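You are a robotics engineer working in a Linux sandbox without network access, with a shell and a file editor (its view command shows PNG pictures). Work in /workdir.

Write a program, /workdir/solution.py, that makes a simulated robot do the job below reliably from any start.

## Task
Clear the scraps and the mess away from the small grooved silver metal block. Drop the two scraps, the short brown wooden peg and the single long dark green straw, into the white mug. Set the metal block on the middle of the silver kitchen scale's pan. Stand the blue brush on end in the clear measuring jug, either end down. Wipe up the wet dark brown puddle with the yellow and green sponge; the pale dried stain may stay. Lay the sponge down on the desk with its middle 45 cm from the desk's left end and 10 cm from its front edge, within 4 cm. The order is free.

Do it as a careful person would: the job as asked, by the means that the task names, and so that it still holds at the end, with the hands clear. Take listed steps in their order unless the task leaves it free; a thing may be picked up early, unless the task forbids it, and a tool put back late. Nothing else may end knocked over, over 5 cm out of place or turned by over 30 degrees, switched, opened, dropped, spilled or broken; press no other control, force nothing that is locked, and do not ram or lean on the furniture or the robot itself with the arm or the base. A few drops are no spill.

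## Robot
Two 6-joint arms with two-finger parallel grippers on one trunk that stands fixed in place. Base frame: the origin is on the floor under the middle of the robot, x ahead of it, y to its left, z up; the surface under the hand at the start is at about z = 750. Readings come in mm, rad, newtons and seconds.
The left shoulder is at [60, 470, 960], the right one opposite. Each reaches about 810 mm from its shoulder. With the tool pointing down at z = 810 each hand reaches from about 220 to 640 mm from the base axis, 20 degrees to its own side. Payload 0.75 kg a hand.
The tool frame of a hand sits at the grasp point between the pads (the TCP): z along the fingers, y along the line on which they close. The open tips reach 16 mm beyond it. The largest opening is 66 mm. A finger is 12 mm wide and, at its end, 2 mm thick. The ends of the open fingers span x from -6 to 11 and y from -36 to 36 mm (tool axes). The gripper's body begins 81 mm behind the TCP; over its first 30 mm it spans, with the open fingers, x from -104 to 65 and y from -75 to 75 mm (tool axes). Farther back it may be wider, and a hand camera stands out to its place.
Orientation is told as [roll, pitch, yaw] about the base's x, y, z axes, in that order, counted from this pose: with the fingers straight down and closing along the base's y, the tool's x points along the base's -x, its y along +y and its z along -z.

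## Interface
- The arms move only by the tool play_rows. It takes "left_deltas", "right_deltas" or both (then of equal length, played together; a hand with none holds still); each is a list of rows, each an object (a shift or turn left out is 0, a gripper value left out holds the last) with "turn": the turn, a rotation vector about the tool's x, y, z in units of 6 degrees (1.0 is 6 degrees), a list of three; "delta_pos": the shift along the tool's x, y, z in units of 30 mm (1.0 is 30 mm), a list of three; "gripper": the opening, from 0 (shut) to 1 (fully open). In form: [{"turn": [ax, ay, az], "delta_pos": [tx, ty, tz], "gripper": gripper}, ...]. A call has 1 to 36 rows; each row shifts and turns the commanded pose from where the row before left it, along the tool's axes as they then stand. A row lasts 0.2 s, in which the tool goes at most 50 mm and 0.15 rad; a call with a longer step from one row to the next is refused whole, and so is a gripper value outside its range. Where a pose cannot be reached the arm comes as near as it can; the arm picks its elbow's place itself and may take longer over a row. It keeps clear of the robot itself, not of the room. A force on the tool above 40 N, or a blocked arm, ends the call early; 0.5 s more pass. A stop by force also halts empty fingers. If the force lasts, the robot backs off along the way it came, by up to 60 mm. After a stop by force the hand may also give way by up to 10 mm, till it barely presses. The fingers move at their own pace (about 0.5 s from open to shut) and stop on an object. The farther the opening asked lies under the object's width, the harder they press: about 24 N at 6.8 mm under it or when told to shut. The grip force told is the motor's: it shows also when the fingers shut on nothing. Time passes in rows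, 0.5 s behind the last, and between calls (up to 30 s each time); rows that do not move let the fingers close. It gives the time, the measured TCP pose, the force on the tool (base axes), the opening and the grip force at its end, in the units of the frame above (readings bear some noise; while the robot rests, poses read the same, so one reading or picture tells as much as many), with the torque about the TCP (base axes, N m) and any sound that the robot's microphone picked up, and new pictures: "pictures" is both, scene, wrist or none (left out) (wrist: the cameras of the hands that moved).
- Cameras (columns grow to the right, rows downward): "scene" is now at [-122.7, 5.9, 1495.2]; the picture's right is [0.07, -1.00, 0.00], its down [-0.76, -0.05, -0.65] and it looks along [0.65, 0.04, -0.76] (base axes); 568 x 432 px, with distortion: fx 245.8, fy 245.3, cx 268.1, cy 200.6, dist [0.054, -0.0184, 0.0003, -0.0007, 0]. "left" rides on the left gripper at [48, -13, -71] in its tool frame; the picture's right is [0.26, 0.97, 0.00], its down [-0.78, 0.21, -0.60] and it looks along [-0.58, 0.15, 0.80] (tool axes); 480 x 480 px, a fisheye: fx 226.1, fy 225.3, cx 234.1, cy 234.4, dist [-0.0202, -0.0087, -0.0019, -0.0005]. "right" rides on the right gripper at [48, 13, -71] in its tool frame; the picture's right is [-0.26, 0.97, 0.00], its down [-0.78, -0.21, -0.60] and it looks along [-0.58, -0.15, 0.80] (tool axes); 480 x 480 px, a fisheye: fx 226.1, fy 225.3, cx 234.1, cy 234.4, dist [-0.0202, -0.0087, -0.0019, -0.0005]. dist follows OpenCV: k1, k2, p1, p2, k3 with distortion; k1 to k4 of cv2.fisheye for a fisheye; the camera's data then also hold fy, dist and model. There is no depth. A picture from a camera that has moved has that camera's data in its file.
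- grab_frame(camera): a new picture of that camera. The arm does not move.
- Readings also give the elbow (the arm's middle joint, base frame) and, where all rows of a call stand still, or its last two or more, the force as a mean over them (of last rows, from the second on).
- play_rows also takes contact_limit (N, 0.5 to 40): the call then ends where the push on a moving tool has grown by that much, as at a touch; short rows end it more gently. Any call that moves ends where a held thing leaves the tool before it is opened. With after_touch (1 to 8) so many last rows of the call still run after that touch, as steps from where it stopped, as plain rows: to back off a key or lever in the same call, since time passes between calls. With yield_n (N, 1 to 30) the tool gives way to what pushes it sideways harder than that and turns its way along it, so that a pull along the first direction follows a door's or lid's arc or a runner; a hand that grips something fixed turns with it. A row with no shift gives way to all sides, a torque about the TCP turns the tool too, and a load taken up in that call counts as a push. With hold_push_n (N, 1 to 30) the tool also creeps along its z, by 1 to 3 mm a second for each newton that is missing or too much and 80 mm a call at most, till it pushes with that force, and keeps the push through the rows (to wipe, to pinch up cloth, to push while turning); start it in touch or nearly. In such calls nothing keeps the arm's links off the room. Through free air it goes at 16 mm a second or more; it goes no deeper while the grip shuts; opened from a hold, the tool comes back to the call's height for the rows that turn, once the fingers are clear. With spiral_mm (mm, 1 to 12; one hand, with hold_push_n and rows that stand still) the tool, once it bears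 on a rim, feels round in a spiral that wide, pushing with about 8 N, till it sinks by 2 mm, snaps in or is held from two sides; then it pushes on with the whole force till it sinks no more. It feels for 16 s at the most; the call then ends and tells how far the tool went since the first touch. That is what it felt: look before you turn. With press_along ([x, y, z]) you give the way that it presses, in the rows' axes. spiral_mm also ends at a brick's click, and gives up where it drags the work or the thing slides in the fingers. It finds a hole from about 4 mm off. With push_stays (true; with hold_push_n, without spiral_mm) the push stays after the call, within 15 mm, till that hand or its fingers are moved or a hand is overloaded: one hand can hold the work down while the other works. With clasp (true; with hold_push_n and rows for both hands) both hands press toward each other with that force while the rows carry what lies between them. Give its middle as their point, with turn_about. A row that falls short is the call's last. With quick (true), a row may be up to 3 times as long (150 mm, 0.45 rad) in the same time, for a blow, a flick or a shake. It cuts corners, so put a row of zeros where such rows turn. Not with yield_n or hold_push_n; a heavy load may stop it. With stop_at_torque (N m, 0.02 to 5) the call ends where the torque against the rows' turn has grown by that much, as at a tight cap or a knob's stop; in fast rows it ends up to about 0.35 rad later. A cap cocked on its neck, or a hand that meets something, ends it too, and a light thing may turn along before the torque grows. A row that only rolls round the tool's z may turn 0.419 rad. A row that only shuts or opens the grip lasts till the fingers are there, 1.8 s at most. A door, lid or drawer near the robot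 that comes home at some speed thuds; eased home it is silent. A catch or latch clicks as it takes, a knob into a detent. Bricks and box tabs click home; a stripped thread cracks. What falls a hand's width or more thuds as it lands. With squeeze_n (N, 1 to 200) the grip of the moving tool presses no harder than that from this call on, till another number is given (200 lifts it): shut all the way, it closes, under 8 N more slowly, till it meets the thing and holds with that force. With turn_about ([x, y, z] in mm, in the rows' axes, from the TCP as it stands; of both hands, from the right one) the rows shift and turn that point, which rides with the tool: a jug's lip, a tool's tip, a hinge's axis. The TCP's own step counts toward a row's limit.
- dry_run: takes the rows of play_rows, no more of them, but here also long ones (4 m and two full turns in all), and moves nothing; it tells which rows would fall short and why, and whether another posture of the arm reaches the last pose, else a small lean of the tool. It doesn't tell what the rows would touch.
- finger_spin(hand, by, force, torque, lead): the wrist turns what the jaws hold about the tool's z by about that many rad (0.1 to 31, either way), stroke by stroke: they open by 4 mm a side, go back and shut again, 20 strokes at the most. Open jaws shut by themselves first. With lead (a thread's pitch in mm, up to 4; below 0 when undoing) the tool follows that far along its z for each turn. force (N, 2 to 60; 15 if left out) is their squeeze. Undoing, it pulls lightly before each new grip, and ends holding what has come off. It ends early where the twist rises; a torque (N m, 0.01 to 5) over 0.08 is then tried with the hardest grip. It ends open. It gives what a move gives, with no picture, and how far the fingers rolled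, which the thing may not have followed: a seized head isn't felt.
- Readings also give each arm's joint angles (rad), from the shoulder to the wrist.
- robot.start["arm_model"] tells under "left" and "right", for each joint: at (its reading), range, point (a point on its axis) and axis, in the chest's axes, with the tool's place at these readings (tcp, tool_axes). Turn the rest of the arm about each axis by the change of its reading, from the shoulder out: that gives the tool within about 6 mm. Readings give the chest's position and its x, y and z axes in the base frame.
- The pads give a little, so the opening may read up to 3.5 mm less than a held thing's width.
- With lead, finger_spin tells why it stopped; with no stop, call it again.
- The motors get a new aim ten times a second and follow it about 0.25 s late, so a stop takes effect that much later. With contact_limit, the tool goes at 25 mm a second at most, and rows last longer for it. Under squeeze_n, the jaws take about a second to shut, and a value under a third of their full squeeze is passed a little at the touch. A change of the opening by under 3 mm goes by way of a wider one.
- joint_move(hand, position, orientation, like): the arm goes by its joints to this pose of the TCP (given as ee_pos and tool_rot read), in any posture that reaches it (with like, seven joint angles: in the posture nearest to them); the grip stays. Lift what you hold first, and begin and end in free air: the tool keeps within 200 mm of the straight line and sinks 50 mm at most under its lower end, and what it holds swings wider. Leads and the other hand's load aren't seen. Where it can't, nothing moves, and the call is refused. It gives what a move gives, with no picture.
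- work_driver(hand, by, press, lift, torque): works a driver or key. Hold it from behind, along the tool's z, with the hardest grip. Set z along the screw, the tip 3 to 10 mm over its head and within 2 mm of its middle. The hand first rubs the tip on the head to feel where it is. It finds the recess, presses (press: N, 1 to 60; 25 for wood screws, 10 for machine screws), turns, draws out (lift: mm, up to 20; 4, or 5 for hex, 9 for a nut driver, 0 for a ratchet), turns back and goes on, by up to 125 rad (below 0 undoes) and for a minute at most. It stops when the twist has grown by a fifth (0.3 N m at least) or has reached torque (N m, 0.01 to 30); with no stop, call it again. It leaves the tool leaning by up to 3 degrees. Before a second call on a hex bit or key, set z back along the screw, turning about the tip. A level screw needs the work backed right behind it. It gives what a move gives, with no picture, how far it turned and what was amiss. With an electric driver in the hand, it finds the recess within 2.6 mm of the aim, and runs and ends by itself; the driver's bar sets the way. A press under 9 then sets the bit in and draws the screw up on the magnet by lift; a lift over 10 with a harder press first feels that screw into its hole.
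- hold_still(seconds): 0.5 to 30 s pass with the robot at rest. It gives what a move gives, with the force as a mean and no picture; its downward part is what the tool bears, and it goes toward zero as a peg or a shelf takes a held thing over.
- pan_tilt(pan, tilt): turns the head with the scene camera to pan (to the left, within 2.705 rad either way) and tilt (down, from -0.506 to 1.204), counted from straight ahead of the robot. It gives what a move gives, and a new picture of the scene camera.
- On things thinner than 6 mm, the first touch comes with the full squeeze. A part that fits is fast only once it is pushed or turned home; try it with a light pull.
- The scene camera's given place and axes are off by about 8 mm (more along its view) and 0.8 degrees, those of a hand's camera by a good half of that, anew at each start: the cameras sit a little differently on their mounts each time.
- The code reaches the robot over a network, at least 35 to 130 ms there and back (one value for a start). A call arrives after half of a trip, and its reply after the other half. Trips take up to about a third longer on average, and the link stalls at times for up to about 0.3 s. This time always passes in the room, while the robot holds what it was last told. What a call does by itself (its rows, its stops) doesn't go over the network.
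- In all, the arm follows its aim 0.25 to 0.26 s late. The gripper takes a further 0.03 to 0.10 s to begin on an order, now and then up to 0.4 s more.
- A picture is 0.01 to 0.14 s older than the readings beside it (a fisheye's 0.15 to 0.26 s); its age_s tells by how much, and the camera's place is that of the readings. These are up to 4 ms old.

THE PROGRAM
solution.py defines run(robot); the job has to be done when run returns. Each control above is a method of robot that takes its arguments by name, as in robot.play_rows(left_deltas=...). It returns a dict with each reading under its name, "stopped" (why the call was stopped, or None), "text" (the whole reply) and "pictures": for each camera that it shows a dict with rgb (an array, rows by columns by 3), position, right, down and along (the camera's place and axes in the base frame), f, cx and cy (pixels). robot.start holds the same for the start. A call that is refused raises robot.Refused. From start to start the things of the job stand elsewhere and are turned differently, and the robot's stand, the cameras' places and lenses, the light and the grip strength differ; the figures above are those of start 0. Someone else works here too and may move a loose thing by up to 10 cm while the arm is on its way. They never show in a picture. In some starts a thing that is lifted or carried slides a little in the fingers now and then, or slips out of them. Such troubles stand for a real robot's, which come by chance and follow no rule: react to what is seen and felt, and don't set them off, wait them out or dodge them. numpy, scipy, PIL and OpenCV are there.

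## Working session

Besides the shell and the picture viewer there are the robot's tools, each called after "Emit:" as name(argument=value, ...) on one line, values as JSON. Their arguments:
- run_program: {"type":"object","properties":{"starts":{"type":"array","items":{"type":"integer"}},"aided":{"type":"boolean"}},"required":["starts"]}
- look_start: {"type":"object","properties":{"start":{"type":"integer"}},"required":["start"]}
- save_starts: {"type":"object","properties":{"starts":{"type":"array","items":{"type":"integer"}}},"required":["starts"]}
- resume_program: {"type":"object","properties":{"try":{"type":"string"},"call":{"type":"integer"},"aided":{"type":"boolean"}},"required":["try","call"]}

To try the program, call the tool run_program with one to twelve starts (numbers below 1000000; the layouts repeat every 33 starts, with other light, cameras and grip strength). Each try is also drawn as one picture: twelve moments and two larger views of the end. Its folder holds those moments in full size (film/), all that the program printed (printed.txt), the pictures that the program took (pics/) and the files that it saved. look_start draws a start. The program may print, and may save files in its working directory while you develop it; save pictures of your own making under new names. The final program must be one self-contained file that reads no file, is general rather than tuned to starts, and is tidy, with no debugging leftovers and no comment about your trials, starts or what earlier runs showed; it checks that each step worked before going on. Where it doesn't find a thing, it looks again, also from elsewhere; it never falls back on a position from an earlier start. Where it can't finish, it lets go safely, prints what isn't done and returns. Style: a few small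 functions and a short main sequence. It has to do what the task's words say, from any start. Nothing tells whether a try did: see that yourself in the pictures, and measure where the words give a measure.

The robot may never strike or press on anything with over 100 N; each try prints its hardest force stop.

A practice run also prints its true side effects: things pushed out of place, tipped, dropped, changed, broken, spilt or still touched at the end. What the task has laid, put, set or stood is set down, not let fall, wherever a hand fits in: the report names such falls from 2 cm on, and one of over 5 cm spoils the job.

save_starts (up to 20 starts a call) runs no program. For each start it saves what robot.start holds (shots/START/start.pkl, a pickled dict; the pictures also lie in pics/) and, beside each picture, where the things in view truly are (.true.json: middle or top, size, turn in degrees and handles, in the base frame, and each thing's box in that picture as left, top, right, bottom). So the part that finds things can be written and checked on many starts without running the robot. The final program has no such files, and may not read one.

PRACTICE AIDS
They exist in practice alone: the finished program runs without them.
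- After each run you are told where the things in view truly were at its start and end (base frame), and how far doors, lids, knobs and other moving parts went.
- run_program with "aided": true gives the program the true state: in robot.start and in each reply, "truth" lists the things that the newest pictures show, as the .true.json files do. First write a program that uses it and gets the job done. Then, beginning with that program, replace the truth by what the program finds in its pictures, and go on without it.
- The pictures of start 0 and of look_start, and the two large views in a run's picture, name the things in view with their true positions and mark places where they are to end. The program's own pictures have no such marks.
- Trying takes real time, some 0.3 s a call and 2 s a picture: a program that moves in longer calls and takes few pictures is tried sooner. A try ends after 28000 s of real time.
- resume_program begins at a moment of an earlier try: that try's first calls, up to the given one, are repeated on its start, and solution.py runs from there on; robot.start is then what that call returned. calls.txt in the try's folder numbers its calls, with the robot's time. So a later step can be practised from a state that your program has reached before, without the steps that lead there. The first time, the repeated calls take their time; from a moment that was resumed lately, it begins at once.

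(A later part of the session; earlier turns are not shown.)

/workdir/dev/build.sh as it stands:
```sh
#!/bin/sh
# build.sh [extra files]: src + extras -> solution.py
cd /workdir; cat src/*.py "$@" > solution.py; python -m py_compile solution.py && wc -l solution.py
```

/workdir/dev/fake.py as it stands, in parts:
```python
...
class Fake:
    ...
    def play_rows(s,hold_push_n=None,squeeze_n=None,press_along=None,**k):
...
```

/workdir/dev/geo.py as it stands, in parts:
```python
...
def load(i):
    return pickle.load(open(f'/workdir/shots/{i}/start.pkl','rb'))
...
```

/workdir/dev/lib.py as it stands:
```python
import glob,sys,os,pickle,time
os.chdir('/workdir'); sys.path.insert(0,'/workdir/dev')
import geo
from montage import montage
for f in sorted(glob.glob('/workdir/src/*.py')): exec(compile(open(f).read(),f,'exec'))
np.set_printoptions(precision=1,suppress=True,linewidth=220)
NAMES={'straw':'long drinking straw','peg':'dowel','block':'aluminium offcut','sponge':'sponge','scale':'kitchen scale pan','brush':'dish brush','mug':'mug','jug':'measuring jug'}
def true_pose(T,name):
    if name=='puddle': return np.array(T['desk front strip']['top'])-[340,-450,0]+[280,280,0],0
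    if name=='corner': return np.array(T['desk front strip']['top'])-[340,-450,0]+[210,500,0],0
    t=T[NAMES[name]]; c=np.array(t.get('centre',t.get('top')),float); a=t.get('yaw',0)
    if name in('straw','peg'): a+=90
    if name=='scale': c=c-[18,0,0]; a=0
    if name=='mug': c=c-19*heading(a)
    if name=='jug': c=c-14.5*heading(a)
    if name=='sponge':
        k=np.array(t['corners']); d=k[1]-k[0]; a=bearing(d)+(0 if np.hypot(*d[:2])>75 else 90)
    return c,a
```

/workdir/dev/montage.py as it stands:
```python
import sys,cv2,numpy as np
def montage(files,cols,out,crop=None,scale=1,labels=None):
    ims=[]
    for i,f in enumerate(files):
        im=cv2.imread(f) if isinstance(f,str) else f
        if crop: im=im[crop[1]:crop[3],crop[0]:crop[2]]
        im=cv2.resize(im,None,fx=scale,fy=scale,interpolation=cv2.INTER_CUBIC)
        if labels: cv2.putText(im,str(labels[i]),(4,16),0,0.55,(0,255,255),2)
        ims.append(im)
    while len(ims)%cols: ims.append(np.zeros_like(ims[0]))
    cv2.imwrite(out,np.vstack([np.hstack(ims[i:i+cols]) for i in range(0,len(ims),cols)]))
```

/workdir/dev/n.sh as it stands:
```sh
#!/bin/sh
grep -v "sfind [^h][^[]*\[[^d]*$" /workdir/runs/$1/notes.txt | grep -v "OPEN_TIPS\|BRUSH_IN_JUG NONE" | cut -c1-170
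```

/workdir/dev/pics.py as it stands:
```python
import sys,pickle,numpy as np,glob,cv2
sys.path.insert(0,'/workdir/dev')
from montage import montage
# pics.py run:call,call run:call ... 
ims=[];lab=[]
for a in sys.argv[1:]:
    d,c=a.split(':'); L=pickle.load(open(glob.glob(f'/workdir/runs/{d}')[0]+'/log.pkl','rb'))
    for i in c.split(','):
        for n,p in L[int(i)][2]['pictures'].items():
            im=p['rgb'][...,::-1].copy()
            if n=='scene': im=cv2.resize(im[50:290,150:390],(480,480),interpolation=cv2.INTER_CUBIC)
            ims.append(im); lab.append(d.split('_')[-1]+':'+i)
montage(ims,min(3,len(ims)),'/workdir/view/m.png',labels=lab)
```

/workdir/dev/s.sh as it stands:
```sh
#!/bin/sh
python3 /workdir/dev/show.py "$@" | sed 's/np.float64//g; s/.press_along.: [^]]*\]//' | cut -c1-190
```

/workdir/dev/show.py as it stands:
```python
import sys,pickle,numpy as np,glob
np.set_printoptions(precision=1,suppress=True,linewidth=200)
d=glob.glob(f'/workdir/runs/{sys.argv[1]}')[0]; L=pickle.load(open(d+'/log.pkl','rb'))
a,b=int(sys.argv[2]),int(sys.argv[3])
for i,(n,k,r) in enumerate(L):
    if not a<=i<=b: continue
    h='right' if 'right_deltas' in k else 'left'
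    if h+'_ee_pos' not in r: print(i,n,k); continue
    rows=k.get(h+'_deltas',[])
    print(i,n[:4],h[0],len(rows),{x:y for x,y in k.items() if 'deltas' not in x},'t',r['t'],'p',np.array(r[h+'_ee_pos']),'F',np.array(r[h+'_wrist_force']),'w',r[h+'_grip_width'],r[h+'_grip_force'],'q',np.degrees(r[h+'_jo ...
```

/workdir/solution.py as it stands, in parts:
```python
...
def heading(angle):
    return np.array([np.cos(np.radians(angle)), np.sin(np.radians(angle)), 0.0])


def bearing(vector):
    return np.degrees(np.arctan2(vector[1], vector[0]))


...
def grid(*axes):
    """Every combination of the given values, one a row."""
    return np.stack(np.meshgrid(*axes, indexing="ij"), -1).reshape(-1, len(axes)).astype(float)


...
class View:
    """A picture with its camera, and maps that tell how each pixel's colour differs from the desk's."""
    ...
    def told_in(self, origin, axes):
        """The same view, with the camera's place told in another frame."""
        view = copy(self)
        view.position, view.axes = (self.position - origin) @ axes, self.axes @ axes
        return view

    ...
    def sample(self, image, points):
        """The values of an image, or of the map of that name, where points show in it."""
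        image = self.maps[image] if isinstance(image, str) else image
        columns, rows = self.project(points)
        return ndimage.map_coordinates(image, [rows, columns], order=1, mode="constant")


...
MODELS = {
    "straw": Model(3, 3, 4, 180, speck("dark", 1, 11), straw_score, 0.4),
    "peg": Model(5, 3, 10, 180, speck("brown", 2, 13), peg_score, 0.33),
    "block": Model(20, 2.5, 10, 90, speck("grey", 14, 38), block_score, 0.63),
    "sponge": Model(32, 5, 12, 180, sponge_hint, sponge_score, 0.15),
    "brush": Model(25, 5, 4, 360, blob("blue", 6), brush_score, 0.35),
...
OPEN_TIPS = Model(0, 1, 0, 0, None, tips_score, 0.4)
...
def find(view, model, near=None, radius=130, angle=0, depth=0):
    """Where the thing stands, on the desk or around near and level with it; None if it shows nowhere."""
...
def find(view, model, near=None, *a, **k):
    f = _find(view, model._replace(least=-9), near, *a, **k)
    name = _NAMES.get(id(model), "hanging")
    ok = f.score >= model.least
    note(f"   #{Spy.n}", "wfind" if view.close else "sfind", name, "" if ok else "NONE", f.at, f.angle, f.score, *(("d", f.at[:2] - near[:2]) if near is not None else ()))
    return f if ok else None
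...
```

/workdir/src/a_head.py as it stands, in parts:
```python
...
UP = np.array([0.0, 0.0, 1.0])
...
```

Emit:
resume_program(try="021_start16", call=161, aided=true)

```text
start 16: the program ran to its end; ended at 313 s after 10 calls; force stops 0; side effects: sponge was laid on the spill, not wiped over it; picture: runs/022_start16/film.png
truly, at the start (base frame, mm): dowel middle [364.0, 75.0, 754.0], turned -90.0 degrees; mug middle [419.0, 350.0, 797.0], turned -5.0 degrees; long drinking straw middle [319.0, 268.0, 753.0], turned 20.0 degrees; aluminium offcut middle [407.0, 132.0, 760.0], turned -147.0 degrees; kitchen scale pan top [398.0, -60.0, 768.0], turned -90.0 degrees; dish brush middle [240.0, 110.0, 770.0], turned -90.0 degrees; measuring jug middle [533.0, 150.0, 822.0], turned 75.0 degrees; sponge middle [424.0, 510.0, 766.0]; desk front strip top [340.0, -400.0, 750.0], turned -90.0 degrees; dial middle [540.0, 300.0, 798.0], turned to 0.0 degrees (shut 0.0, open 355.0); kitchen timer middle [540.0, 300.0, 767.0], turned -90.0 degrees
truly, at the end (base frame, mm): mug middle [419.0, 350.0, 797.0], turned -5.0 degrees; aluminium offcut middle [397.0, -48.0, 778.0], turned -122.0 degrees; kitchen scale pan top [398.0, -60.0, 768.0], turned -90.0 degrees; dish brush middle [240.0, 110.0, 770.0], turned -90.0 degrees; measuring jug middle [542.0, 145.0, 822.0], turned 72.0 degrees; sponge middle [425.0, 509.0, 783.0]; desk front strip top [340.0, -400.0, 750.0], turned -90.0 degrees; kitchen timer middle [540.0, 300.0, 767.0], turned -90.0 degrees; dial middle [540.0, 300.0, 798.0], turned to 0.0 degrees (shut 0.0, open 355.0); teaspoon middle [680.0, 430.0, 757.0], turned -20.0 degrees; straw pot middle [700.0, 300.0, 780.0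], turned -90.0 degrees; short stirring straw middle [712.0, 312.0, 794.0], turned -90.0 degrees; alt key middle [522.0, -365.0, 770.0], slid to -0.0 (shut 0.0, open 3.0); function key middle [514.0, -342.0, 770.0], slid to -0.0 (shut 0.0, open 3.0); control key middle [505.0, -318.0, 770.0], slid to -0.0 (shut 0.0, open 3.0); computer mouse middle [510.0, -595.0, 769.0], turned -174.0 degrees
truly, parts that move: dial turns from 0 (shut) to 355 (open) degrees: 0 at the start, 0 to 0 on the way, 0 at the end; alt key slides from 0 (shut) to 3 (open) mm: -0 at the start, -0 to -0 on the way, -0 at the end; function key slides from 0 (shut) to 3 (open) mm: -0 at the start, -0 to -0 on the way, -0 at the end; control key slides from 0 (shut) to 3 (open) mm: -0 at the start, -0 to -0 on the way, -0 at the end; space key slides from 0 (shut) to 3 (open) mm: -0 at the start, -0 to -0 on the way, -0 at the end; letter z key slides from 0 (shut) to 3 (open) mm: -0 at the start, -0 to -0 on the way, -0 at the end; letter x key slides from 0 (shut) to 3 (open) mm: -0 at the start, -0 to -0 on the way, -0 at the end; kitchen scale tare button slides from 0 (shut) to 2 (open) mm: -0 at the start, -0 to -0 on the way, -0 at the end
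58 57.6 0.1 [405.4, 514.5, 780.0] None [('sponge', None)]
52 51.6 0.1 [405.8, 514.1, 780.4] None [('sponge', None)]
46 45.6 0.2 [406.3, 513.7, 781.1] None [('sponge', None)]
40 39.6 0.1 [406.0, 514.7, 781.2] None [('sponge', None)]
```

```bash
cd /workdir; python3 dev/pics.py 022_start16:1,3,5,7,9,10; python3 - <<'E'
import pickle
L=pickle.load(open('/workdir/runs/022_start16/log.pkl','rb'))
for i in (1,3,5,7,9):
    print([t for t in L[i][2].get('truth',[]) if 'sponge' in t['name']])
E
```

```text
[{'name': 'sponge', 'centre': [426.0, 511.0, 783.0], 'corners': [[475.0, 506.0, 802.0], [390.0, 545.0, 801.0], [377.0, 517.0, 764.0], [462.0, 478.0, 763.0]], 'top_z': 815.0}]
[{'name': 'sponge', 'centre': [426.0, 511.0, 783.0], 'corners': [[475.0, 506.0, 802.0], [390.0, 545.0, 801.0], [377.0, 517.0, 764.0], [462.0, 478.0, 763.0]], 'top_z': 815.0}]
[{'name': 'sponge', 'centre': [426.0, 511.0, 783.0], 'corners': [[475.0, 506.0, 802.0], [390.0, 545.0, 801.0], [377.0, 517.0, 764.0], [462.0, 478.0, 763.0]], 'top_z': 815.0}]
[{'name': 'sponge', 'centre': [426.0, 511.0, 783.0], 'corners': [[475.0, 506.0, 802.0], [390.0, 545.0, 801.0], [377.0, 517.0, 764.0], [462.0, 478.0, 763.0]], 'top_z': 815.0}]
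[{'name': 'sponge', 'centre': [425.0, 509.0, 783.0], 'corners': [[473.0, 504.0, 802.0], [388.0, 542.0, 801.0], [376.0, 514.0, 764.0], [461.0, 477.0, 763.0]], 'top_z': 815.0}]
```

View /workdir/view/m.png

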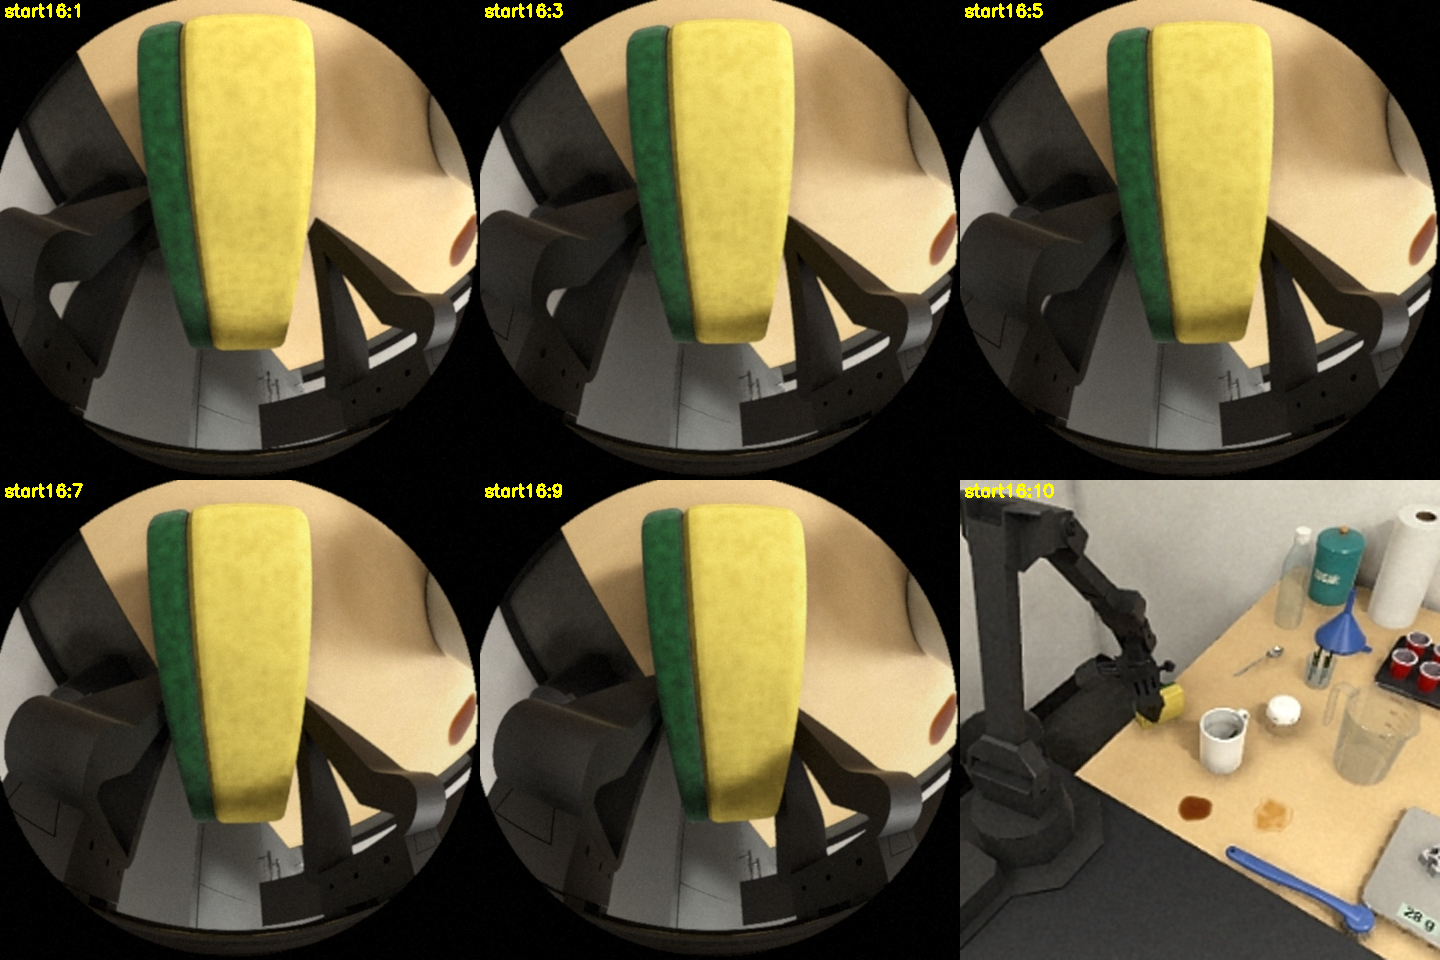

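```bash
cd /workdir; cat > dev/x3.py <<'E'
def _run(robot):
    r = robot.hold_still(seconds=0.5)
    robot.grab_frame(camera="left")
    axes = Rotation.from_euler("xyz", r["left_tool_rot"]).as_matrix() @ np.diag([-1.0, 1.0, -1.0])
    for k in range(5):
        r = robot.play_rows(left_deltas=[{"delta_pos": list(-5 * UP @ axes / 30)}])
        r2 = robot.grab_frame(camera="left")
        builtins.print(r["left_grip_width"], r["left_grip_force"], r["left_ee_pos"], r["left_wrist_force"], r["stopped"], [(t["centre"], t["top_z"]) for t in r2.get("truth", []) if "sponge" in t["name"]])
import builtins
E
dev/build.sh dev/hook.py dev/x3.py
```

```text
1168 solution.py
```

Emit:
resume_program(try="021_start16", call=156, aided=true)

```text
start 16: the program ran to its end; ended at 303 s after 12 calls; force stops 0; side effects: sponge was laid on the spill, not wiped over it; picture: runs/023_start16/film.png
truly, at the start (base frame, mm): dowel middle [364.0, 75.0, 754.0], turned -90.0 degrees; mug middle [419.0, 350.0, 797.0], turned -5.0 degrees; long drinking straw middle [319.0, 268.0, 753.0], turned 20.0 degrees; aluminium offcut middle [407.0, 132.0, 760.0], turned -147.0 degrees; kitchen scale pan top [398.0, -60.0, 768.0], turned -90.0 degrees; dish brush middle [240.0, 110.0, 770.0], turned -90.0 degrees; measuring jug middle [533.0, 150.0, 822.0], turned 75.0 degrees; sponge middle [424.0, 510.0, 766.0]; desk front strip top [340.0, -400.0, 750.0], turned -90.0 degrees; dial middle [540.0, 300.0, 798.0], turned to 0.0 degrees (shut 0.0, open 355.0); kitchen timer middle [540.0, 300.0, 767.0], turned -90.0 degrees
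truly, at the end (base frame, mm): mug middle [419.0, 350.0, 797.0], turned -5.0 degrees; aluminium offcut middle [397.0, -48.0, 778.0], turned -122.0 degrees; kitchen scale pan top [398.0, -60.0, 768.0], turned -90.0 degrees; dish brush middle [240.0, 110.0, 770.0], turned -90.0 degrees; measuring jug middle [542.0, 145.0, 822.0], turned 72.0 degrees; sponge middle [426.0, 504.0, 784.0]; desk front strip top [340.0, -400.0, 750.0], turned -90.0 degrees; kitchen timer middle [540.0, 300.0, 767.0], turned -90.0 degrees; dial middle [540.0, 300.0, 798.0], turned to 0.0 degrees (shut 0.0, open 355.0); teaspoon middle [680.0, 430.0, 757.0], turned -20.0 degrees; straw pot middle [700.0, 300.0, 780.0], turned -90.0 degrees; short stirring straw middle [712.0, 312.0, 794.0], turned -90.0 degrees; alt key middle [522.0, -365.0, 770.0], slid to -0.0 (shut 0.0, open 3.0); function key middle [514.0, -342.0, 770.0], slid to -0.0 (shut 0.0, open 3.0); control key middle [505.0, -318.0, 770.0], slid to -0.0 (shut 0.0, open 3.0); computer mouse middle [510.0, -595.0, 769.0], turned -174.0 degrees
truly, parts that move: dial turns from 0 (shut) to 355 (open) degrees: 0 at the start, 0 to 0 on the way, 0 at the end; alt key slides from 0 (shut) to 3 (open) mm: -0 at the start, -0 to -0 on the way, -0 at the end; function key slides from 0 (shut) to 3 (open) mm: -0 at the start, -0 to -0 on the way, -0 at the end; control key slides from 0 (shut) to 3 (open) mm: -0 at the start, -0 to -0 on the way, -0 at the end; space key slides from 0 (shut) to 3 (open) mm: -0 at the start, -0 to -0 on the way, -0 at the end; letter z key slides from 0 (shut) to 3 (open) mm: -0 at the start, -0 to -0 on the way, -0 at the end; letter x key slides from 0 (shut) to 3 (open) mm: -0 at the start, -0 to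 -0 on the way, -0 at the end; kitchen scale tare button slides from 0 (shut) to 2 (open) mm: -0 at the start, -0 to -0 on the way, -0 at the end
65.6 0.0 [409.4, 516.6, 795.0] [-2.0, 1.0, 6.7] None [([424.0, 510.0, 766.0], 782.0)]
65.6 0.2 [410.8, 516.4, 789.8] [0.1, 0.6, 7.6] None [([424.0, 510.0, 767.0], 784.0)]
66.0 0.4 [412.2, 516.9, 784.9] [5.4, 2.7, 7.9] None [([425.0, 511.0, 769.0], 788.0)]
66.0 0.3 [412.8, 516.7, 780.6] [5.0, 1.9, 8.0] None [([426.0, 512.0, 770.0], 792.0)]
65.6 0.0 [411.8, 516.6, 774.4] [4.6, 0.8, 6.8] None [([426.0, 505.0, 784.0], 818.0)]
```

```bash
cd /workdir; python3 dev/pics.py 023_start16:2,4,6,8,10,12
```

```text
(no output)
```

View /workdir/view/m.png

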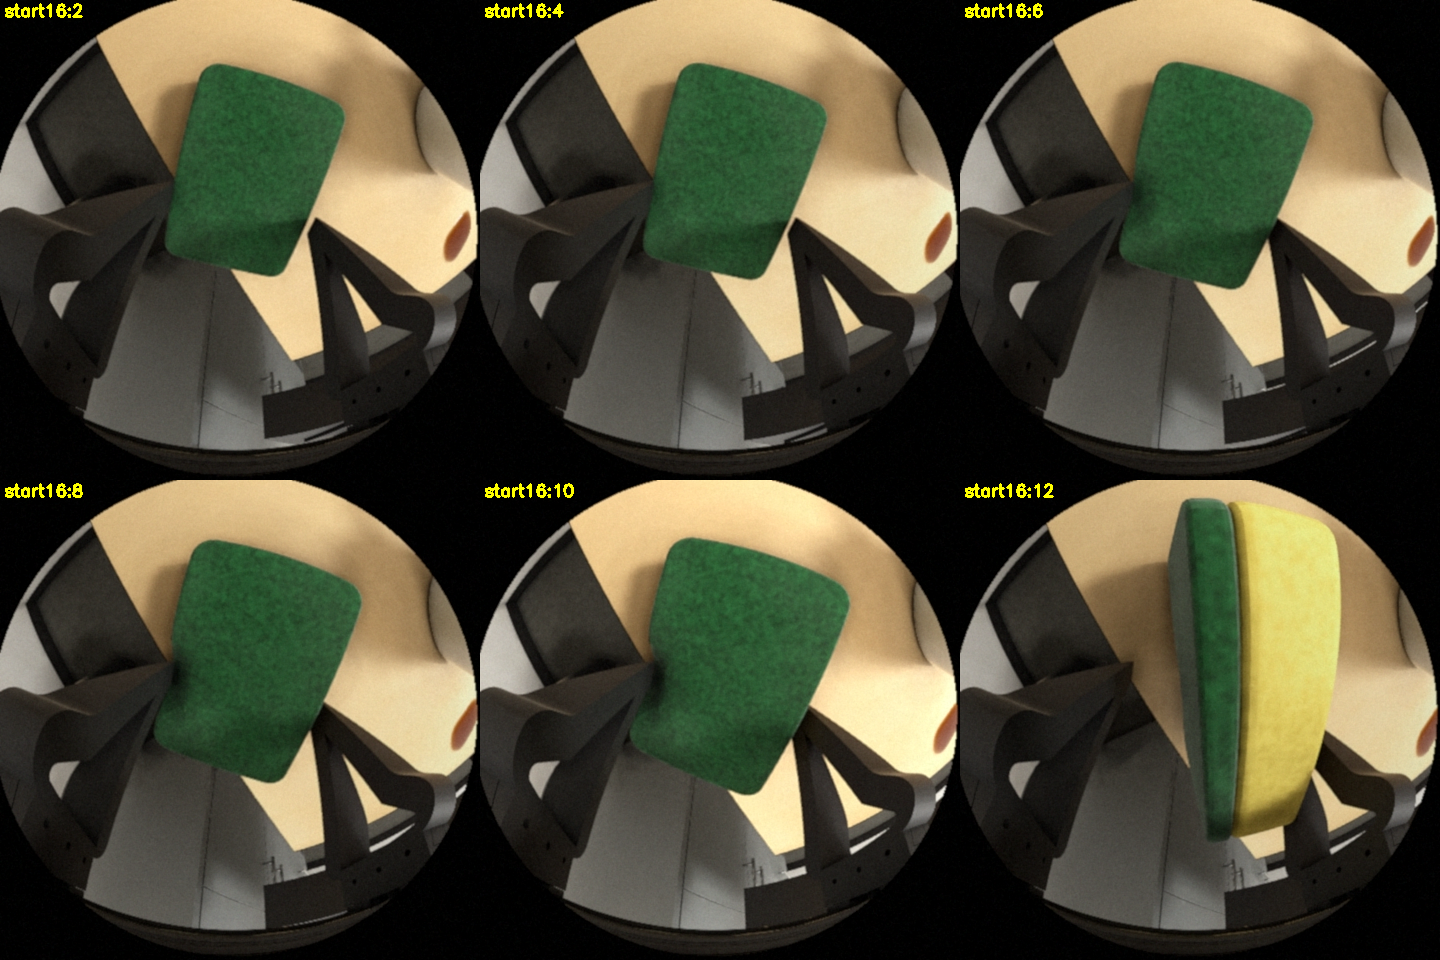

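```bash
cd /workdir; dev/build.sh; cp solution.py dev/sol.py; cat > dev/t_lat.py <<'E'
import sys,pickle,glob,numpy as np
sys.path.insert(0,'/workdir/dev')
import sol as S
np.set_printoptions(precision=1,suppress=True,linewidth=200)
class R: pass
def run(d, calls=None):
    L=pickle.load(open(f'/workdir/runs/{d}/log.pkl','rb'))
    mount=None;best=0
    for i,(n,k,r) in enumerate(L):
        if 'left_ee_pos' in r:
            pos=np.array(r['left_ee_pos']); axes=S.Rotation.from_euler('xyz',r['left_tool_rot']).as_matrix()@np.diag([-1.,1,-1]); w=r['left_grip_width']; f=r['left_grip_force']
        if n!='grab_frame' or k['camera']!='left' or w<65 or pos[2]>830: continue
        v=S.View(r['pictures']['left']); t=v.told_in(pos,axes)
        tips=S.find(t,S.OPEN_TIPS._replace(least=0),(0,0,16),9,depth=1.5)
        if tips.score>best: best=tips.score; mount=t.position-tips.at+16*S.UP
        v.position=pos+axes@mount; t=v.told_in(pos,axes)
        ang=S.bearing(axes[:,1])-90
        near=pos+axes@S.FINGER_TIPS; near[2]=750
        th=S.find(v,S.MODELS['sponge']._replace(least=0),near,30,ang,2)
        if th.score<0.3: continue
        top=th.at+32*S.UP
        tip=pos+axes@S.FINGER_TIPS
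        lat=(th.at-tip)@S.heading(th.angle+90)
        # direct
        out=[]
        for x in (-14,):
            ys=np.arange(-50,50,.25)
            g=t.sample('green',S.grid([x],ys,[16]))>0.5
            if g.sum()<10: continue
            a,b=ys[g][0],ys[g][-1]; s=60/(b-a)
            p=t.position+(np.array([x,(a+b)/2,16])-t.position)*s
            q=pos+axes@p
            out.append((round(a,1),round(b,1),'lat',round((q-tip)@S.heading(th.angle+90),1),'tip above',round(tip[2]-q[2],1)))
        print(d,i,'tips',round(tips.score,2),mount,'fit',th.at,round(th.angle-ang,1),round(th.score,2),'lat',round(lat,1),'tip above',round(tip[2]-top[2],1),'|',*[' '.join(map(str,o)) for o in out],'w',w,f)
for d in sys.argv[1:]: run(d)
E
python3 dev/t_lat.py 023_start16 021_start16 021_start8 021_start3 021_start22 020_start20 020_start22 020_start3 019_start20 018_start20 2>&1 | sed 's/np.float64//g'
```

```text
1103 solution.py
023_start16 2 tips 0.19 [ 54.  -21.1 -75.6] fit [428.  508.2 757.4] 0.2 0.8 lat -5.3 tip above -7.0 | -37.8 29.2 lat -6.0 tip above -8.7 w 65.6 0.0
023_start16 4 tips 0.25 [ 54.6 -21.4 -75.8] fit [429.1 507.9 757.1] -0.2 0.8 lat -6.0 tip above -9.8 | -39.2 29.8 lat -6.8 tip above -11.2 w 65.6 0.0
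023_start16 6 tips 0.13 [ 54.6 -21.4 -75.8] fit [429.5 508.3 757.1] -0.6 0.77 lat -5.9 tip above -15.0 | -40.0 33.0 lat -6.5 tip above -15.9 w 65.6 0.2
023_start16 8 tips 0.12 [ 54.6 -21.4 -75.8] fit [430.9 509.1 759. ] -0.2 0.71 lat -5.9 tip above -21.7 | -41.0 37.5 lat -6.0 tip above -21.6 w 66.0 0.4
023_start16 10 tips 0.07 [ 54.6 -21.4 -75.8] fit [431.3 508.7 759. ] -0.4 0.63 lat -5.7 tip above -26.0 | -41.0 42.0 lat -5.1 tip above -25.7 w 66.0 0.3
021_start16 154 tips 0.21 [ 50.6 -17.4 -69.2] fit [423.  507.1 747.7] 0.0 0.79 lat -0.4 tip above 16.7 | -28.8 23.2 lat -0.7 tip above 15.7 w 65.6 0.1
021_start8 184 tips 0.62 [ 49.4 -14.4 -70.6] fit [488.  367.9 749.9] -0.6 0.58 lat 0.7 tip above 15.9 | w 65.6 0.1
021_start3 160 tips 0.57 [ 40.6 -11.6 -63.8] fit [434.1 352.3 750.4] -1.0 0.75 lat 1.1 tip above 17.3 | -26.2 23.2 lat 1.0 tip above 16.9 w 65.7 0.0
021_start22 172 tips 0.19 [ 52.2 -13.9 -75.3] fit [443.8 479.9 741. ] 1.0 0.58 lat 12.9 tip above 21.0 | -15.5 28.2 lat 13.0 tip above 25.9 w 66.1 0.0
021_start22 175 tips 0.44 [ 52.2 -13.9 -75.3] fit [447.9 479.2 741.6] 0.0 0.59 lat -1.1 tip above 15.4 | -27.8 20.2 lat -1.2 tip above 16.4 w 66.1 0.0
020_start20 11 tips 0.71 [ 47.6 -11.8 -71.6] fit [299.5 401.2 749.2] 0.2 0.64 lat -3.0 tip above 15.9 | -29.0 20.5 lat -2.6 tip above 18.3 w 66.0 0.1
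020_start22 10 tips 0.35 [ 52.2 -13.8 -76.3] fit [447.8 429.9 751.4] 1.0 0.71 lat 3.1 tip above 13.7 | -25.2 29.0 lat 3.2 tip above 13.5 w 65.8 0.0
020_start22 17 tips 0.11 [ 52.2 -13.8 -76.3] fit [453.4 432.7 750.8] 3.4 0.65 lat -2.3 tip above -3.2 | -32.8 33.5 lat -1.6 tip above -6.9 w 66.1 0.1
020_start22 24 tips 0.12 [ 52.2 -13.8 -76.3] fit [460.5 435.3 751.4] -1.6 0.67 lat -1.4 tip above -5.6 | -33.5 34.0 lat -1.0 tip above -8.5 w 66.1 0.1
020_start22 31 tips 0.12 [ 52.2 -13.8 -76.3] fit [469.6 439.1 750.8] 0.4 0.66 lat -1.8 tip above -5.8 | -33.8 34.0 lat -1.5 tip above -8.9 w 66.1 0.0
020_start22 39 tips 0.11 [ 52.2 -13.8 -76.3] fit [469.2 440.4 752.6] -2.4 0.67 lat -1.4 tip above -12.7 | -35.0 37.2 lat -1.1 tip above -14.4 w 66.1 0.1
020_start3 10 tips 0.53 [ 40.6 -12.  -63.8] fit [434.6 350.5 750.4] -0.0 0.77 lat 0.6 tip above 24.0 | -25.2 22.5 lat 1.0 tip above 22.9 w 65.9 0.0
020_start3 13 tips 0.59 [ 40.5 -11.7 -63.5] fit [434.3 350.7 750.3] -0.0 0.77 lat 0.4 tip above 16.9 | -26.8 24.2 lat 0.4 tip above 16.2 w 65.9 0.0
019_start20 10 tips 0.72 [ 47.6 -11.8 -71.7] fit [299.4 401.1 749. ] 0.2 0.67 lat -1.4 tip above 17.9 | -27.8 21.2 lat -1.1 tip above 19.4 w 66.0 0.0
019_start20 16 tips 0.06 [ 47.6 -11.8 -71.7] fit [298.7 402.3 750.7] 0.2 0.47 lat -1.2 tip above -33.1 | -37.8 39.8 lat -2.2 tip above -19.8 w 65.7 0.0
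019_start20 19 tips 0.1 [ 47.6 -11.8 -71.7] fit [296.  402.3 752.3] 3.8 0.56 lat -0.1 tip above -22.5 | -35.0 43.2 lat 0.2 tip above -20.4 w 66.0 0.0
019_start20 30 tips 0.71 [ 47.6 -11.8 -71.7] fit [304.6 413.6 748.8] -0.4 0.65 lat 0.3 tip above 18.0 | -26.2 22.5 lat 0.7 tip above 19.9 w 65.7 0.0
019_start20 35 tips 0.18 [ 47.6 -11.8 -71.7] fit [303.6 412.7 752.6] 0.2 0.48 lat -6.2 tip above -19.5 | -32.2 33.5 lat -0.5 tip above -7.7 w 66.0 0.9
019_start20 38 tips 0.16 [ 47.6 -11.8 -71.7] fit [299.9 415.2 756.2] -0.4 0.53 lat -3.4 tip above -11.5 | -36.5 32.0 lat -3.2 tip above -10.8 w 65.7 0.0
019_start20 49 tips 0.72 [ 47.6 -11.8 -71.7] fit [301.8 414.4 751. ] 0.6 0.67 lat -1.6 tip above 15.0 | -28.2 22.2 lat -1.5 tip above 16.2 w 65.7 0.1
019_start20 54 tips 0.27 [ 47.6 -11.8 -71.7] fit [301.8 415.5 751.4] 0.4 0.49 lat 4.7 tip above -16.0 | -27.2 34.2 lat 3.0 tip above -2.4 w 66.0 0.6
019_start20 57 tips 0.28 [ 47.6 -11.8 -71.7] fit [294.9 415.7 753.3] 1.0 0.57 lat 4.1 tip above -6.3 | -26.8 36.5 lat 3.8 tip above -4.3 w 66.0 0.3
019_start20 68 tips 0.7 [ 47.6 -11.8 -71.7] fit [301.7 420.  747.5] 0.2 0.65 lat -2.9 tip above 18.7 | -28.2 20.0 lat -2.3 tip above 21.2 w 66.0 0.0
019_start20 73 tips 0.18 [ 47.6 -11.8 -71.7] fit [301.  420.8 751.6] 0.2 0.49 lat -7.9 tip above -17.6 | -36.2 30.2 lat -3.9 tip above -8.7 w 66.0 1.0
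019_start20 76 tips 0.18 [ 47.6 -11.8 -71.7] fit [296.6 423.6 755.7] -0.8 0.53 lat -5.0 tip above -10.0 | -36.8 29.2 lat -4.2 tip above -7.9 w 66.0 0.0
019_start20 87 tips 0.72 [ 47.7 -11.9 -71.6] fit [297.6 422.3 749. ] -0.4 0.65 lat -0.7 tip above 17.8 | -26.8 21.8 lat 0.0 tip above 20.4 w 66.0 0.1
019_start20 92 tips 0.25 [ 47.7 -11.9 -71.6] fit [296.1 423.3 751.2] 0.4 0.5 lat 6.9 tip above -14.9 | -25.0 38.8 lat 5.6 tip above -5.5 w 66.0 0.1
019_start20 95 tips 0.28 [ 47.7 -11.9 -71.6] fit [287.7 423.8 753. ] 1.4 0.59 lat 5.9 tip above -4.9 | -24.5 38.2 lat 5.7 tip above -3.7 w 66.0 0.0
019_start20 106 tips 0.73 [ 47.7 -11.8 -71.8] fit [287.  422.5 748.5] 0.6 0.65 lat -1.0 tip above 18.1 | -26.2 22.0 lat 0.0 tip above 21.0 w 66.0 0.0
019_start20 111 tips 0.17 [ 47.7 -11.8 -71.8] fit [287.7 423.  750.7] 1.0 0.47 lat -9.5 tip above -17.1 | -36.2 26.8 lat -5.3 tip above -4.3 w 66.0 0.0
019_start20 113 tips 0.18 [ 47.7 -11.8 -71.8] fit [283.4 425.2 754.3] -0.4 0.51 lat -7.4 tip above -10.4 | -37.0 26.5 lat -5.5 tip above -4.8 w 66.0 0.1
018_start20 10 tips 0.72 [ 47.6 -11.8 -71.9] fit [298.8 401.3 749.2] 0.0 0.65 lat -2.1 tip above 17.8 | -28.0 20.5 lat -1.6 tip above 20.5 w 66.0 0.1
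018_start20 17 tips 0.06 [ 47.6 -11.8 -71.9] fit [298.2 402.  751. ] -0.2 0.48 lat -1.2 tip above -33.3 | -40.8 45.8 lat -2.3 tip above -26.9 w 65.7 0.2
018_start20 19 tips 0.1 [ 47.6 -11.8 -71.9] fit [294.7 401.9 753.7] 3.4 0.57 lat -0.4 tip above -21.1 | -34.8 42.2 lat 0.2 tip above -19.4 w 66.0 0.2
```

```bash
cd /workdir; cp -r src src_v4; cat dev/t_plan.py; cat dev/fake.py | head -80
```

```text
from lib import *
class Fake:
    def __init__(s,i): s.start=geo.load(i)
def true_room(i):
    T=geo.truth(i); room=Room(Fake(i))
    for n in MODELS:
        c,a=true_pose(T,'corner' if n.startswith('desk') else n); c[2]=750
        room.things[n]=Found(c,a,1)
    return room,T
def true_posts(room,*ign):
    old=dict(POSTS)
    POSTS['mug']=[(0,0,39,95)]+[(x,0,7,85) for x in(45,55,63,70)]
    POSTS['jug']=[(0,0,47+0.09*z,z) for z in (30,60,90,120,145)]+[(x,0,8,135) for x in(65,75,85,97)]
    p=room.posts(*ign); POSTS.update(old); return p
if __name__=='__main__':
  for i in range(33):
    room,T=true_room(i); out=[]
    for n in('block','peg','straw','sponge','brush'):
        arm=room.right if n=='block' else room.left; other=room.left if n=='block' else room.right
        p=plan_grasp(room,arm,n); q=plan_grasp(room,other,n); tag=''
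        if p.merit<min(q.merit,0): p,arm,tag=q,other,'*'
        out.append(f"{n[:2]}{tag:1} m{p.merit:3.0f} r{clearance(p.poses[0],hand_points(HOLDS[n].opening),true_posts(room,n)):3.0f} s{p.detail[0]:3.0f} l{p.detail[2]:3.0f}")
        del room.things[n]
    print(f'{i:2d}',' | '.join(out))
"""kinematic dry test of the whole flow on true layouts"""
from lib import *
from kin import Kin
from t_plan import true_room,true_posts
import lib
G=lib.__dict__
class Fake:
    class Refused(Exception): pass
    def __init__(s,i):
        s.i=i; s.start=geo.load(i); s.K={h:Kin(s.start,h) for h in('left','right')}; s.q={h:s.K[h].at.copy() for h in s.K}
        s.P={h:(np.array(s.start[h+'_ee_pos']),Rotation.from_euler('xyz',s.start[h+'_tool_rot']).as_matrix()@np.diag([-1.,1,-1])) for h in s.K}
        s.w={h:66. for h in s.K}; s.held={h:None for h in s.K}; s.log=[]; s.n=0; s.t=0; s.room=None
        s.world={n:t for n,t in true_room(i)[0].things.items()}; s.wet=True; s.margin=(999,); s.rate=(0,); s.near=(999,)
    def reply(s,text=''):
        r={'text':text,'stopped':None,'pictures':{k:None for k in('scene','left','right')}}; s.n+=1
        for h in s.K:
            r[h+'_ee_pos']=s.P[h][0].copy(); r[h+'_tool_rot']=Rotation.from_matrix(s.P[h][1]@np.diag([-1.,1,-1])).as_euler('xyz'); r[h+'_grip_width']=s.w[h]; r[h+'_grip_force']=(8 if s.held[h]=='sponge' else 33) if s.held[h] else 0
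        return r
    def pan_tilt(s,**k): return s.reply()
    grab_frame=hold_still=pan_tilt
    def play_rows(s,hold_push_n=None,squeeze_n=None,press_along=None,**k):
        h=list(k)[0].split('_')[0]; rows=k[h+'_deltas']; assert 1<=len(rows)<=36; arm=getattr(s.room,h); s.t+=.5+.2*len(rows)
        for row in rows:
            p,R=s.P[h]; d=np.array(row.get('delta_pos',[0,0,0]))*30; w=np.radians(np.array(row.get('turn',[0,0,0]))*6)
            assert np.linalg.norm(d)<=50 and np.linalg.norm(w)<=.15
            p=p+R@d; R=R@Rotation.from_rotvec(w).as_matrix()
            if hold_push_n:
                low=(p+np.vstack([FINGER_TIPS,arm.load])@R.T)[:,2].min()-(768 if np.abs(p-s.world['scale'].at)[:2].max()<80 else 750)
                if s.w[h]==0: low-=MODELS[s.drag].height; s.world[s.drag]=moved(s.world[s.drag],R@d*[1,1,0])
                p=p-UP*np.clip(low,0,.4*hold_push_n)
                if s.held[h]=='sponge' and d.any(): s.wet=False
            q,e=s.K[h].ik(p,R,s.q[h]); m=np.degrees(np.minimum(q-s.K[h].rng[:,0],s.K[h].rng[:,1]-q))
            s.margin=min(s.margin,(round(m.min()),int(m.argmin())+1,s.n,s.held[h] or '-')); s.rate=max(s.rate,(round(np.degrees(abs(q-s.q[h]).max())),s.n,s.held[h] or '-'))
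            if e>2: s.log.append(f'ik{s.n}:{e:.0f}')
            s.q[h]=q; s.P[h]=(p,R)
            if 'gripper' in row:
                if row['gripper']==0 and not len(arm.load): s.w[h]=0; s.drag=min(('block','sponge'),key=lambda n:gap(s.world[n].at,p)); s.log.append('drag '+s.drag)
                elif row['gripper']==0:
                    n=min((n for n in HOLDS if n in s.world),key=lambda n:gap(placed([-85*(n=='brush'),0,0],s.world[n]),p)); s.held[h]=n; s.w[h]=np.mean(HOLDS[n].widths); s.was=(s.world.pop(n),p,R)
                else:
                    s.w[h]=row['gripper']*66; n=s.held[h]; s.held[h]=None
                    if n:
                        t,p0,R0=s.was; at=p+R@R0.T@(t.at-p0); a=bearing(R@R0.T@heading(t.angle))
                        if n=='brush' and p[2]>850: s.world['standing brush']=s.world['jug']
                        elif p[2]<825: s.world[n]=Found(np.array([*at[:2],768 if at[2]>760 else 750]),a,1)
        return s.reply()
def go(i):
    F=Fake(i); names={id(m):n for n,m in MODELS.items()}; names.update({id(BLOCK_ON_PAN):'block',id(BRUSH_HANDLE):'brush',id(BRUSH_IN_JUG):'standing brush',id(MUG_FROM_ABOVE):'mug',id(MUG_FROM_CLOSE):'mug'})
    def find(view,model,near=None,*a,**k):
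        if id(model) not in names: return Found(np.array(near),0,1)
        return F.world.get(names[id(model)])
    G['find']=find; G['View']=lambda p:None; G['Arm'].look=lambda s:F.pan_tilt()
    c=true_pose(geo.truth(i),'puddle')[0]; W=grid(np.arange(-27,28,3),np.arange(-27,28,3),[0]); W=W[np.hypot(*W[:,:2].T)<27]+[c[0],c[1],750]
    G['wet_places']=lambda v:W if F.wet else NOTHING
    G['print']=lambda *a:F.log.append(f'#{F.n} '+' '.join(map(str,a)))
    R0=G.setdefault('Room0',G['Room'])
    def mk(robot): F.room=R0(robot); return F.room
    G['Room']=mk; t=time.time(); G['run'](F); G['Room']=R0
    return f'{i:2d} calls {F.n} t {F.t:.0f} cpu {time.time()-t:.0f} margin {F.margin} rate {F.rate} {F.log[:5]}'
if __name__=='__main__':
    from multiprocessing import Pool
    with Pool(2) as p:
        for l in p.imap(go,[int(a) for a in sys.argv[1:]] or range(33)): print(l,flush=True)
```

```bash
cd /workdir; dev/n.sh 021_start22 | sed -n '/#223 PICKED/,/#323/p' | grep -v "plan\|SURVEY\|wet\|BLOCK"; dev/s.sh 021_start22 224 237
```

```text
#223 PICKED brush left w 23.8 33.1 offset [23.6 14.5]
   #227 sfind jug  [523.5 147.2 750. ] 0.0 0.51 d [0.4 0. ]
   #227 sfind hanging  [573.3 141.6 930.2] 0.0 0.69 d [ 48.6 -17. ]
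   #230 sfind jug  [523.2 147.2 750. ] 0.0 0.51 d [-0.3  0. ]
   #230 sfind hanging  [507.3 147.8 911.7] 0.0 0.71 d [ 33.2 -16.1]
   #233 sfind jug  [523.2 147.2 750. ] 0.0 0.51 d [0. 0.]
   #233 sfind hanging  [532.  148.6 935.6] 0.0 0.77 d [ 42.6 -15.5]
   #236 sfind jug  [522.9 147.2 750. ] 0.0 0.51 d [-0.3  0. ]
   #236 sfind hanging  [508.7 148.2 914.7] 0.0 0.71 d [ 27.8 -17. ]
PRINT #236 the brush does not get over the jug
#242 touch left [246.3 213.5 772.4] load low 756.71
   #251 wfind BRUSH_HANDLE  [250.3 117.3 750. ] -79.3 0.93 d [12.  -2.4]
   #254 wfind BRUSH_HANDLE  [260.1 120.2 750. ] -78.38 0.97 d [9.8 2.9]
   #257 wfind BRUSH_HANDLE  [259.8 119.9 750. ] -78.47 0.97 d [-0.3 -0.3]
#262 touch left [245.6 207.9 768.6] load low 752.87
#266 PICKED brush left w 23.8 33.7 offset [22.8 16.3]
   #270 sfind jug  [521.2 146.8 750. ] 0.0 0.51 d [0. 0.]
   #270 sfind hanging  [574.2 141.9 930.5] 0.0 0.72 d [ 47.5 -17.9]
   #273 sfind jug  [521.4 146.8 750. ] 0.0 0.51 d [0.2 0. ]
   #273 sfind hanging  [500.5 149.2 911.1] 0.0 0.71 d [ 26.5 -17.8]
   #276 sfind jug  [521.6 146.8 750. ] 0.0 0.51 d [0.2 0. ]
   #276 sfind hanging  [540.7 144.4 941.7] 0.0 0.73 d [ 45.2 -17.5]
   #279 sfind jug  [520.9 146.8 750. ] 0.0 0.51 d [-0.7  0. ]
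   #279 sfind hanging  [511.3 148.6 910.1] 0.0 0.7 d [ 35.3 -16.8]
PRINT #279 the brush does not get over the jug
#285 touch left [243.4 211.8 772.6] load low 756.88
   #294 wfind BRUSH_HANDLE  [247.4 114.3 750. ] -79.28 0.93 d [ 6.6 -4.5]
   #297 wfind BRUSH_HANDLE  [257.2 117.8 750. ] -78.37 0.97 d [9.8 3.5]
#301 SHORT left  row 10 (row 10: the arm would meet the robot's body; short by 0.0 mm and 0.0 rad)
#302 touch left [245.6 208.  768.5] load low 752.79
#306 PICKED brush left w 23.8 33.0 offset [23.2 15.9]
   #310 sfind jug  [520.3 146.5 750. ] 0.0 0.51 d [0.1 0. ]
   #310 sfind hanging  [555.  144.2 931.1] 0.0 0.74 d [ 22.  -13.4]
   #313 sfind jug  [521.8 146.9 750. ] 0.0 0.51 d [1.5 0.4]
   #313 sfind hanging  [516.7 149.9 907.4] 0.0 0.72 d [ 21.  -10.2]
   #315 sfind jug  [521.  146.7 750. ] 0.0 0.52 d [-0.8 -0.2]
#318 touch left [514.7 102.7 984.9] load low 775.05
   #322 sfind BRUSH_IN_JUG  [555.9 123.  750. ] -118.4 0.49 d [ 36.2 -23.2]
PRINT #322 All done.
cpu 94.8
224 play l 14 {} t 400.1 p [ 242.1  209.  1044.8] F [ 1.2 -1.1 -9.8] w 23.8 33.1 q [ 54.  -9. 103.   2.  84. 155.] 
225 play l 33 {} t 407.4 p [ 534.   109.6 1161. ] F [-21.1   7.4  -8.3] w 23.8 33.0 q [ 21.  24.  63.  67.  62. -75.] 
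226 play l 3 {} t 408.6 p [ 533.5  109.3 1137.9] F [ 3.4 -0.6  6.4] w 23.8 33.0 q [ 21.  23.  68.  70.  60. -81.] 
227 pan_ l 0 {'pan': 0.3, 'tilt': 0.92} t 409.6 p [ 533.2  109.1 1137. ] F [ 3.2 -0.7  6.2] w 23.8 33.1 q [ 21.  24.  69.  70.  60. -81.] 
228 play l 2 {} t 410.8 p [ 492.   110.7 1142.8] F [20.1 -6.5  2.4] w 23.8 32.8 q [ 23.  16.  79.  70.  58. -81.] 
229 play l 2 {} t 411.8 p [ 488.3  111.9 1118.5] F [16.6 -6.6  3.8] w 23.8 32.6 q [ 23.  16.  84.  73.  56. -87.] 
230 pan_ l 0 {'pan': 0.3, 'tilt': 0.92} t 412.9 p [ 488.1  112.  1118.1] F [15.  -6.3  3.2] w 23.8 32.9 q [ 23.  15.  84.  73.  56. -87.] 
231 play l 2 {} t 413.9 p [ 499.4  111.3 1167.1] F [-18.5   6.4  -9.2] w 23.8 32.8 q [ 23.  16.  74.  68.  59. -78.] 
232 play l 2 {} t 414.9 p [ 498.4  114.4 1143.2] F [ 4.4 -1.3  5.9] w 23.8 33.3 q [ 23.  16.  78.  71.  58. -83.] 
233 pan_ l 0 {'pan': 0.3, 'tilt': 0.92} t 416.0 p [ 498.5  114.4 1142.3] F [ 4.6 -2.2  4.5] w 23.8 32.5 q [ 23.  16.  78.  71.  58. -83.] 
234 play l 1 {} t 416.9 p [ 497.1  113.5 1139.6] F [-3.6  2.9 -8. ] w 23.8 33.0 q [ 23.  16.  78.  70.  58. -81.] 
235 play l 2 {} t 417.9 p [ 494.4  113.9 1121.7] F [14.4 -4.6  3.3] w 23.8 32.5 q [ 23.  16.  82.  72.  57. -86.] 
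236 pan_ l 0 {'pan': 0.3, 'tilt': 0.92} t 419.0 p [ 494.5  113.5 1121.1] F [13.3 -4.2  3.1] w 23.8 33.1 q [ 23.  16.  82.  72.  57. -86.] 
237 play l 3 {} t 420.4 p [ 497.9  111.6 1159.8] F [-3.   1.6 -8.9] w 23.8 32.9 q [ 23.  16.  74.  67.  59. -76.] 
```

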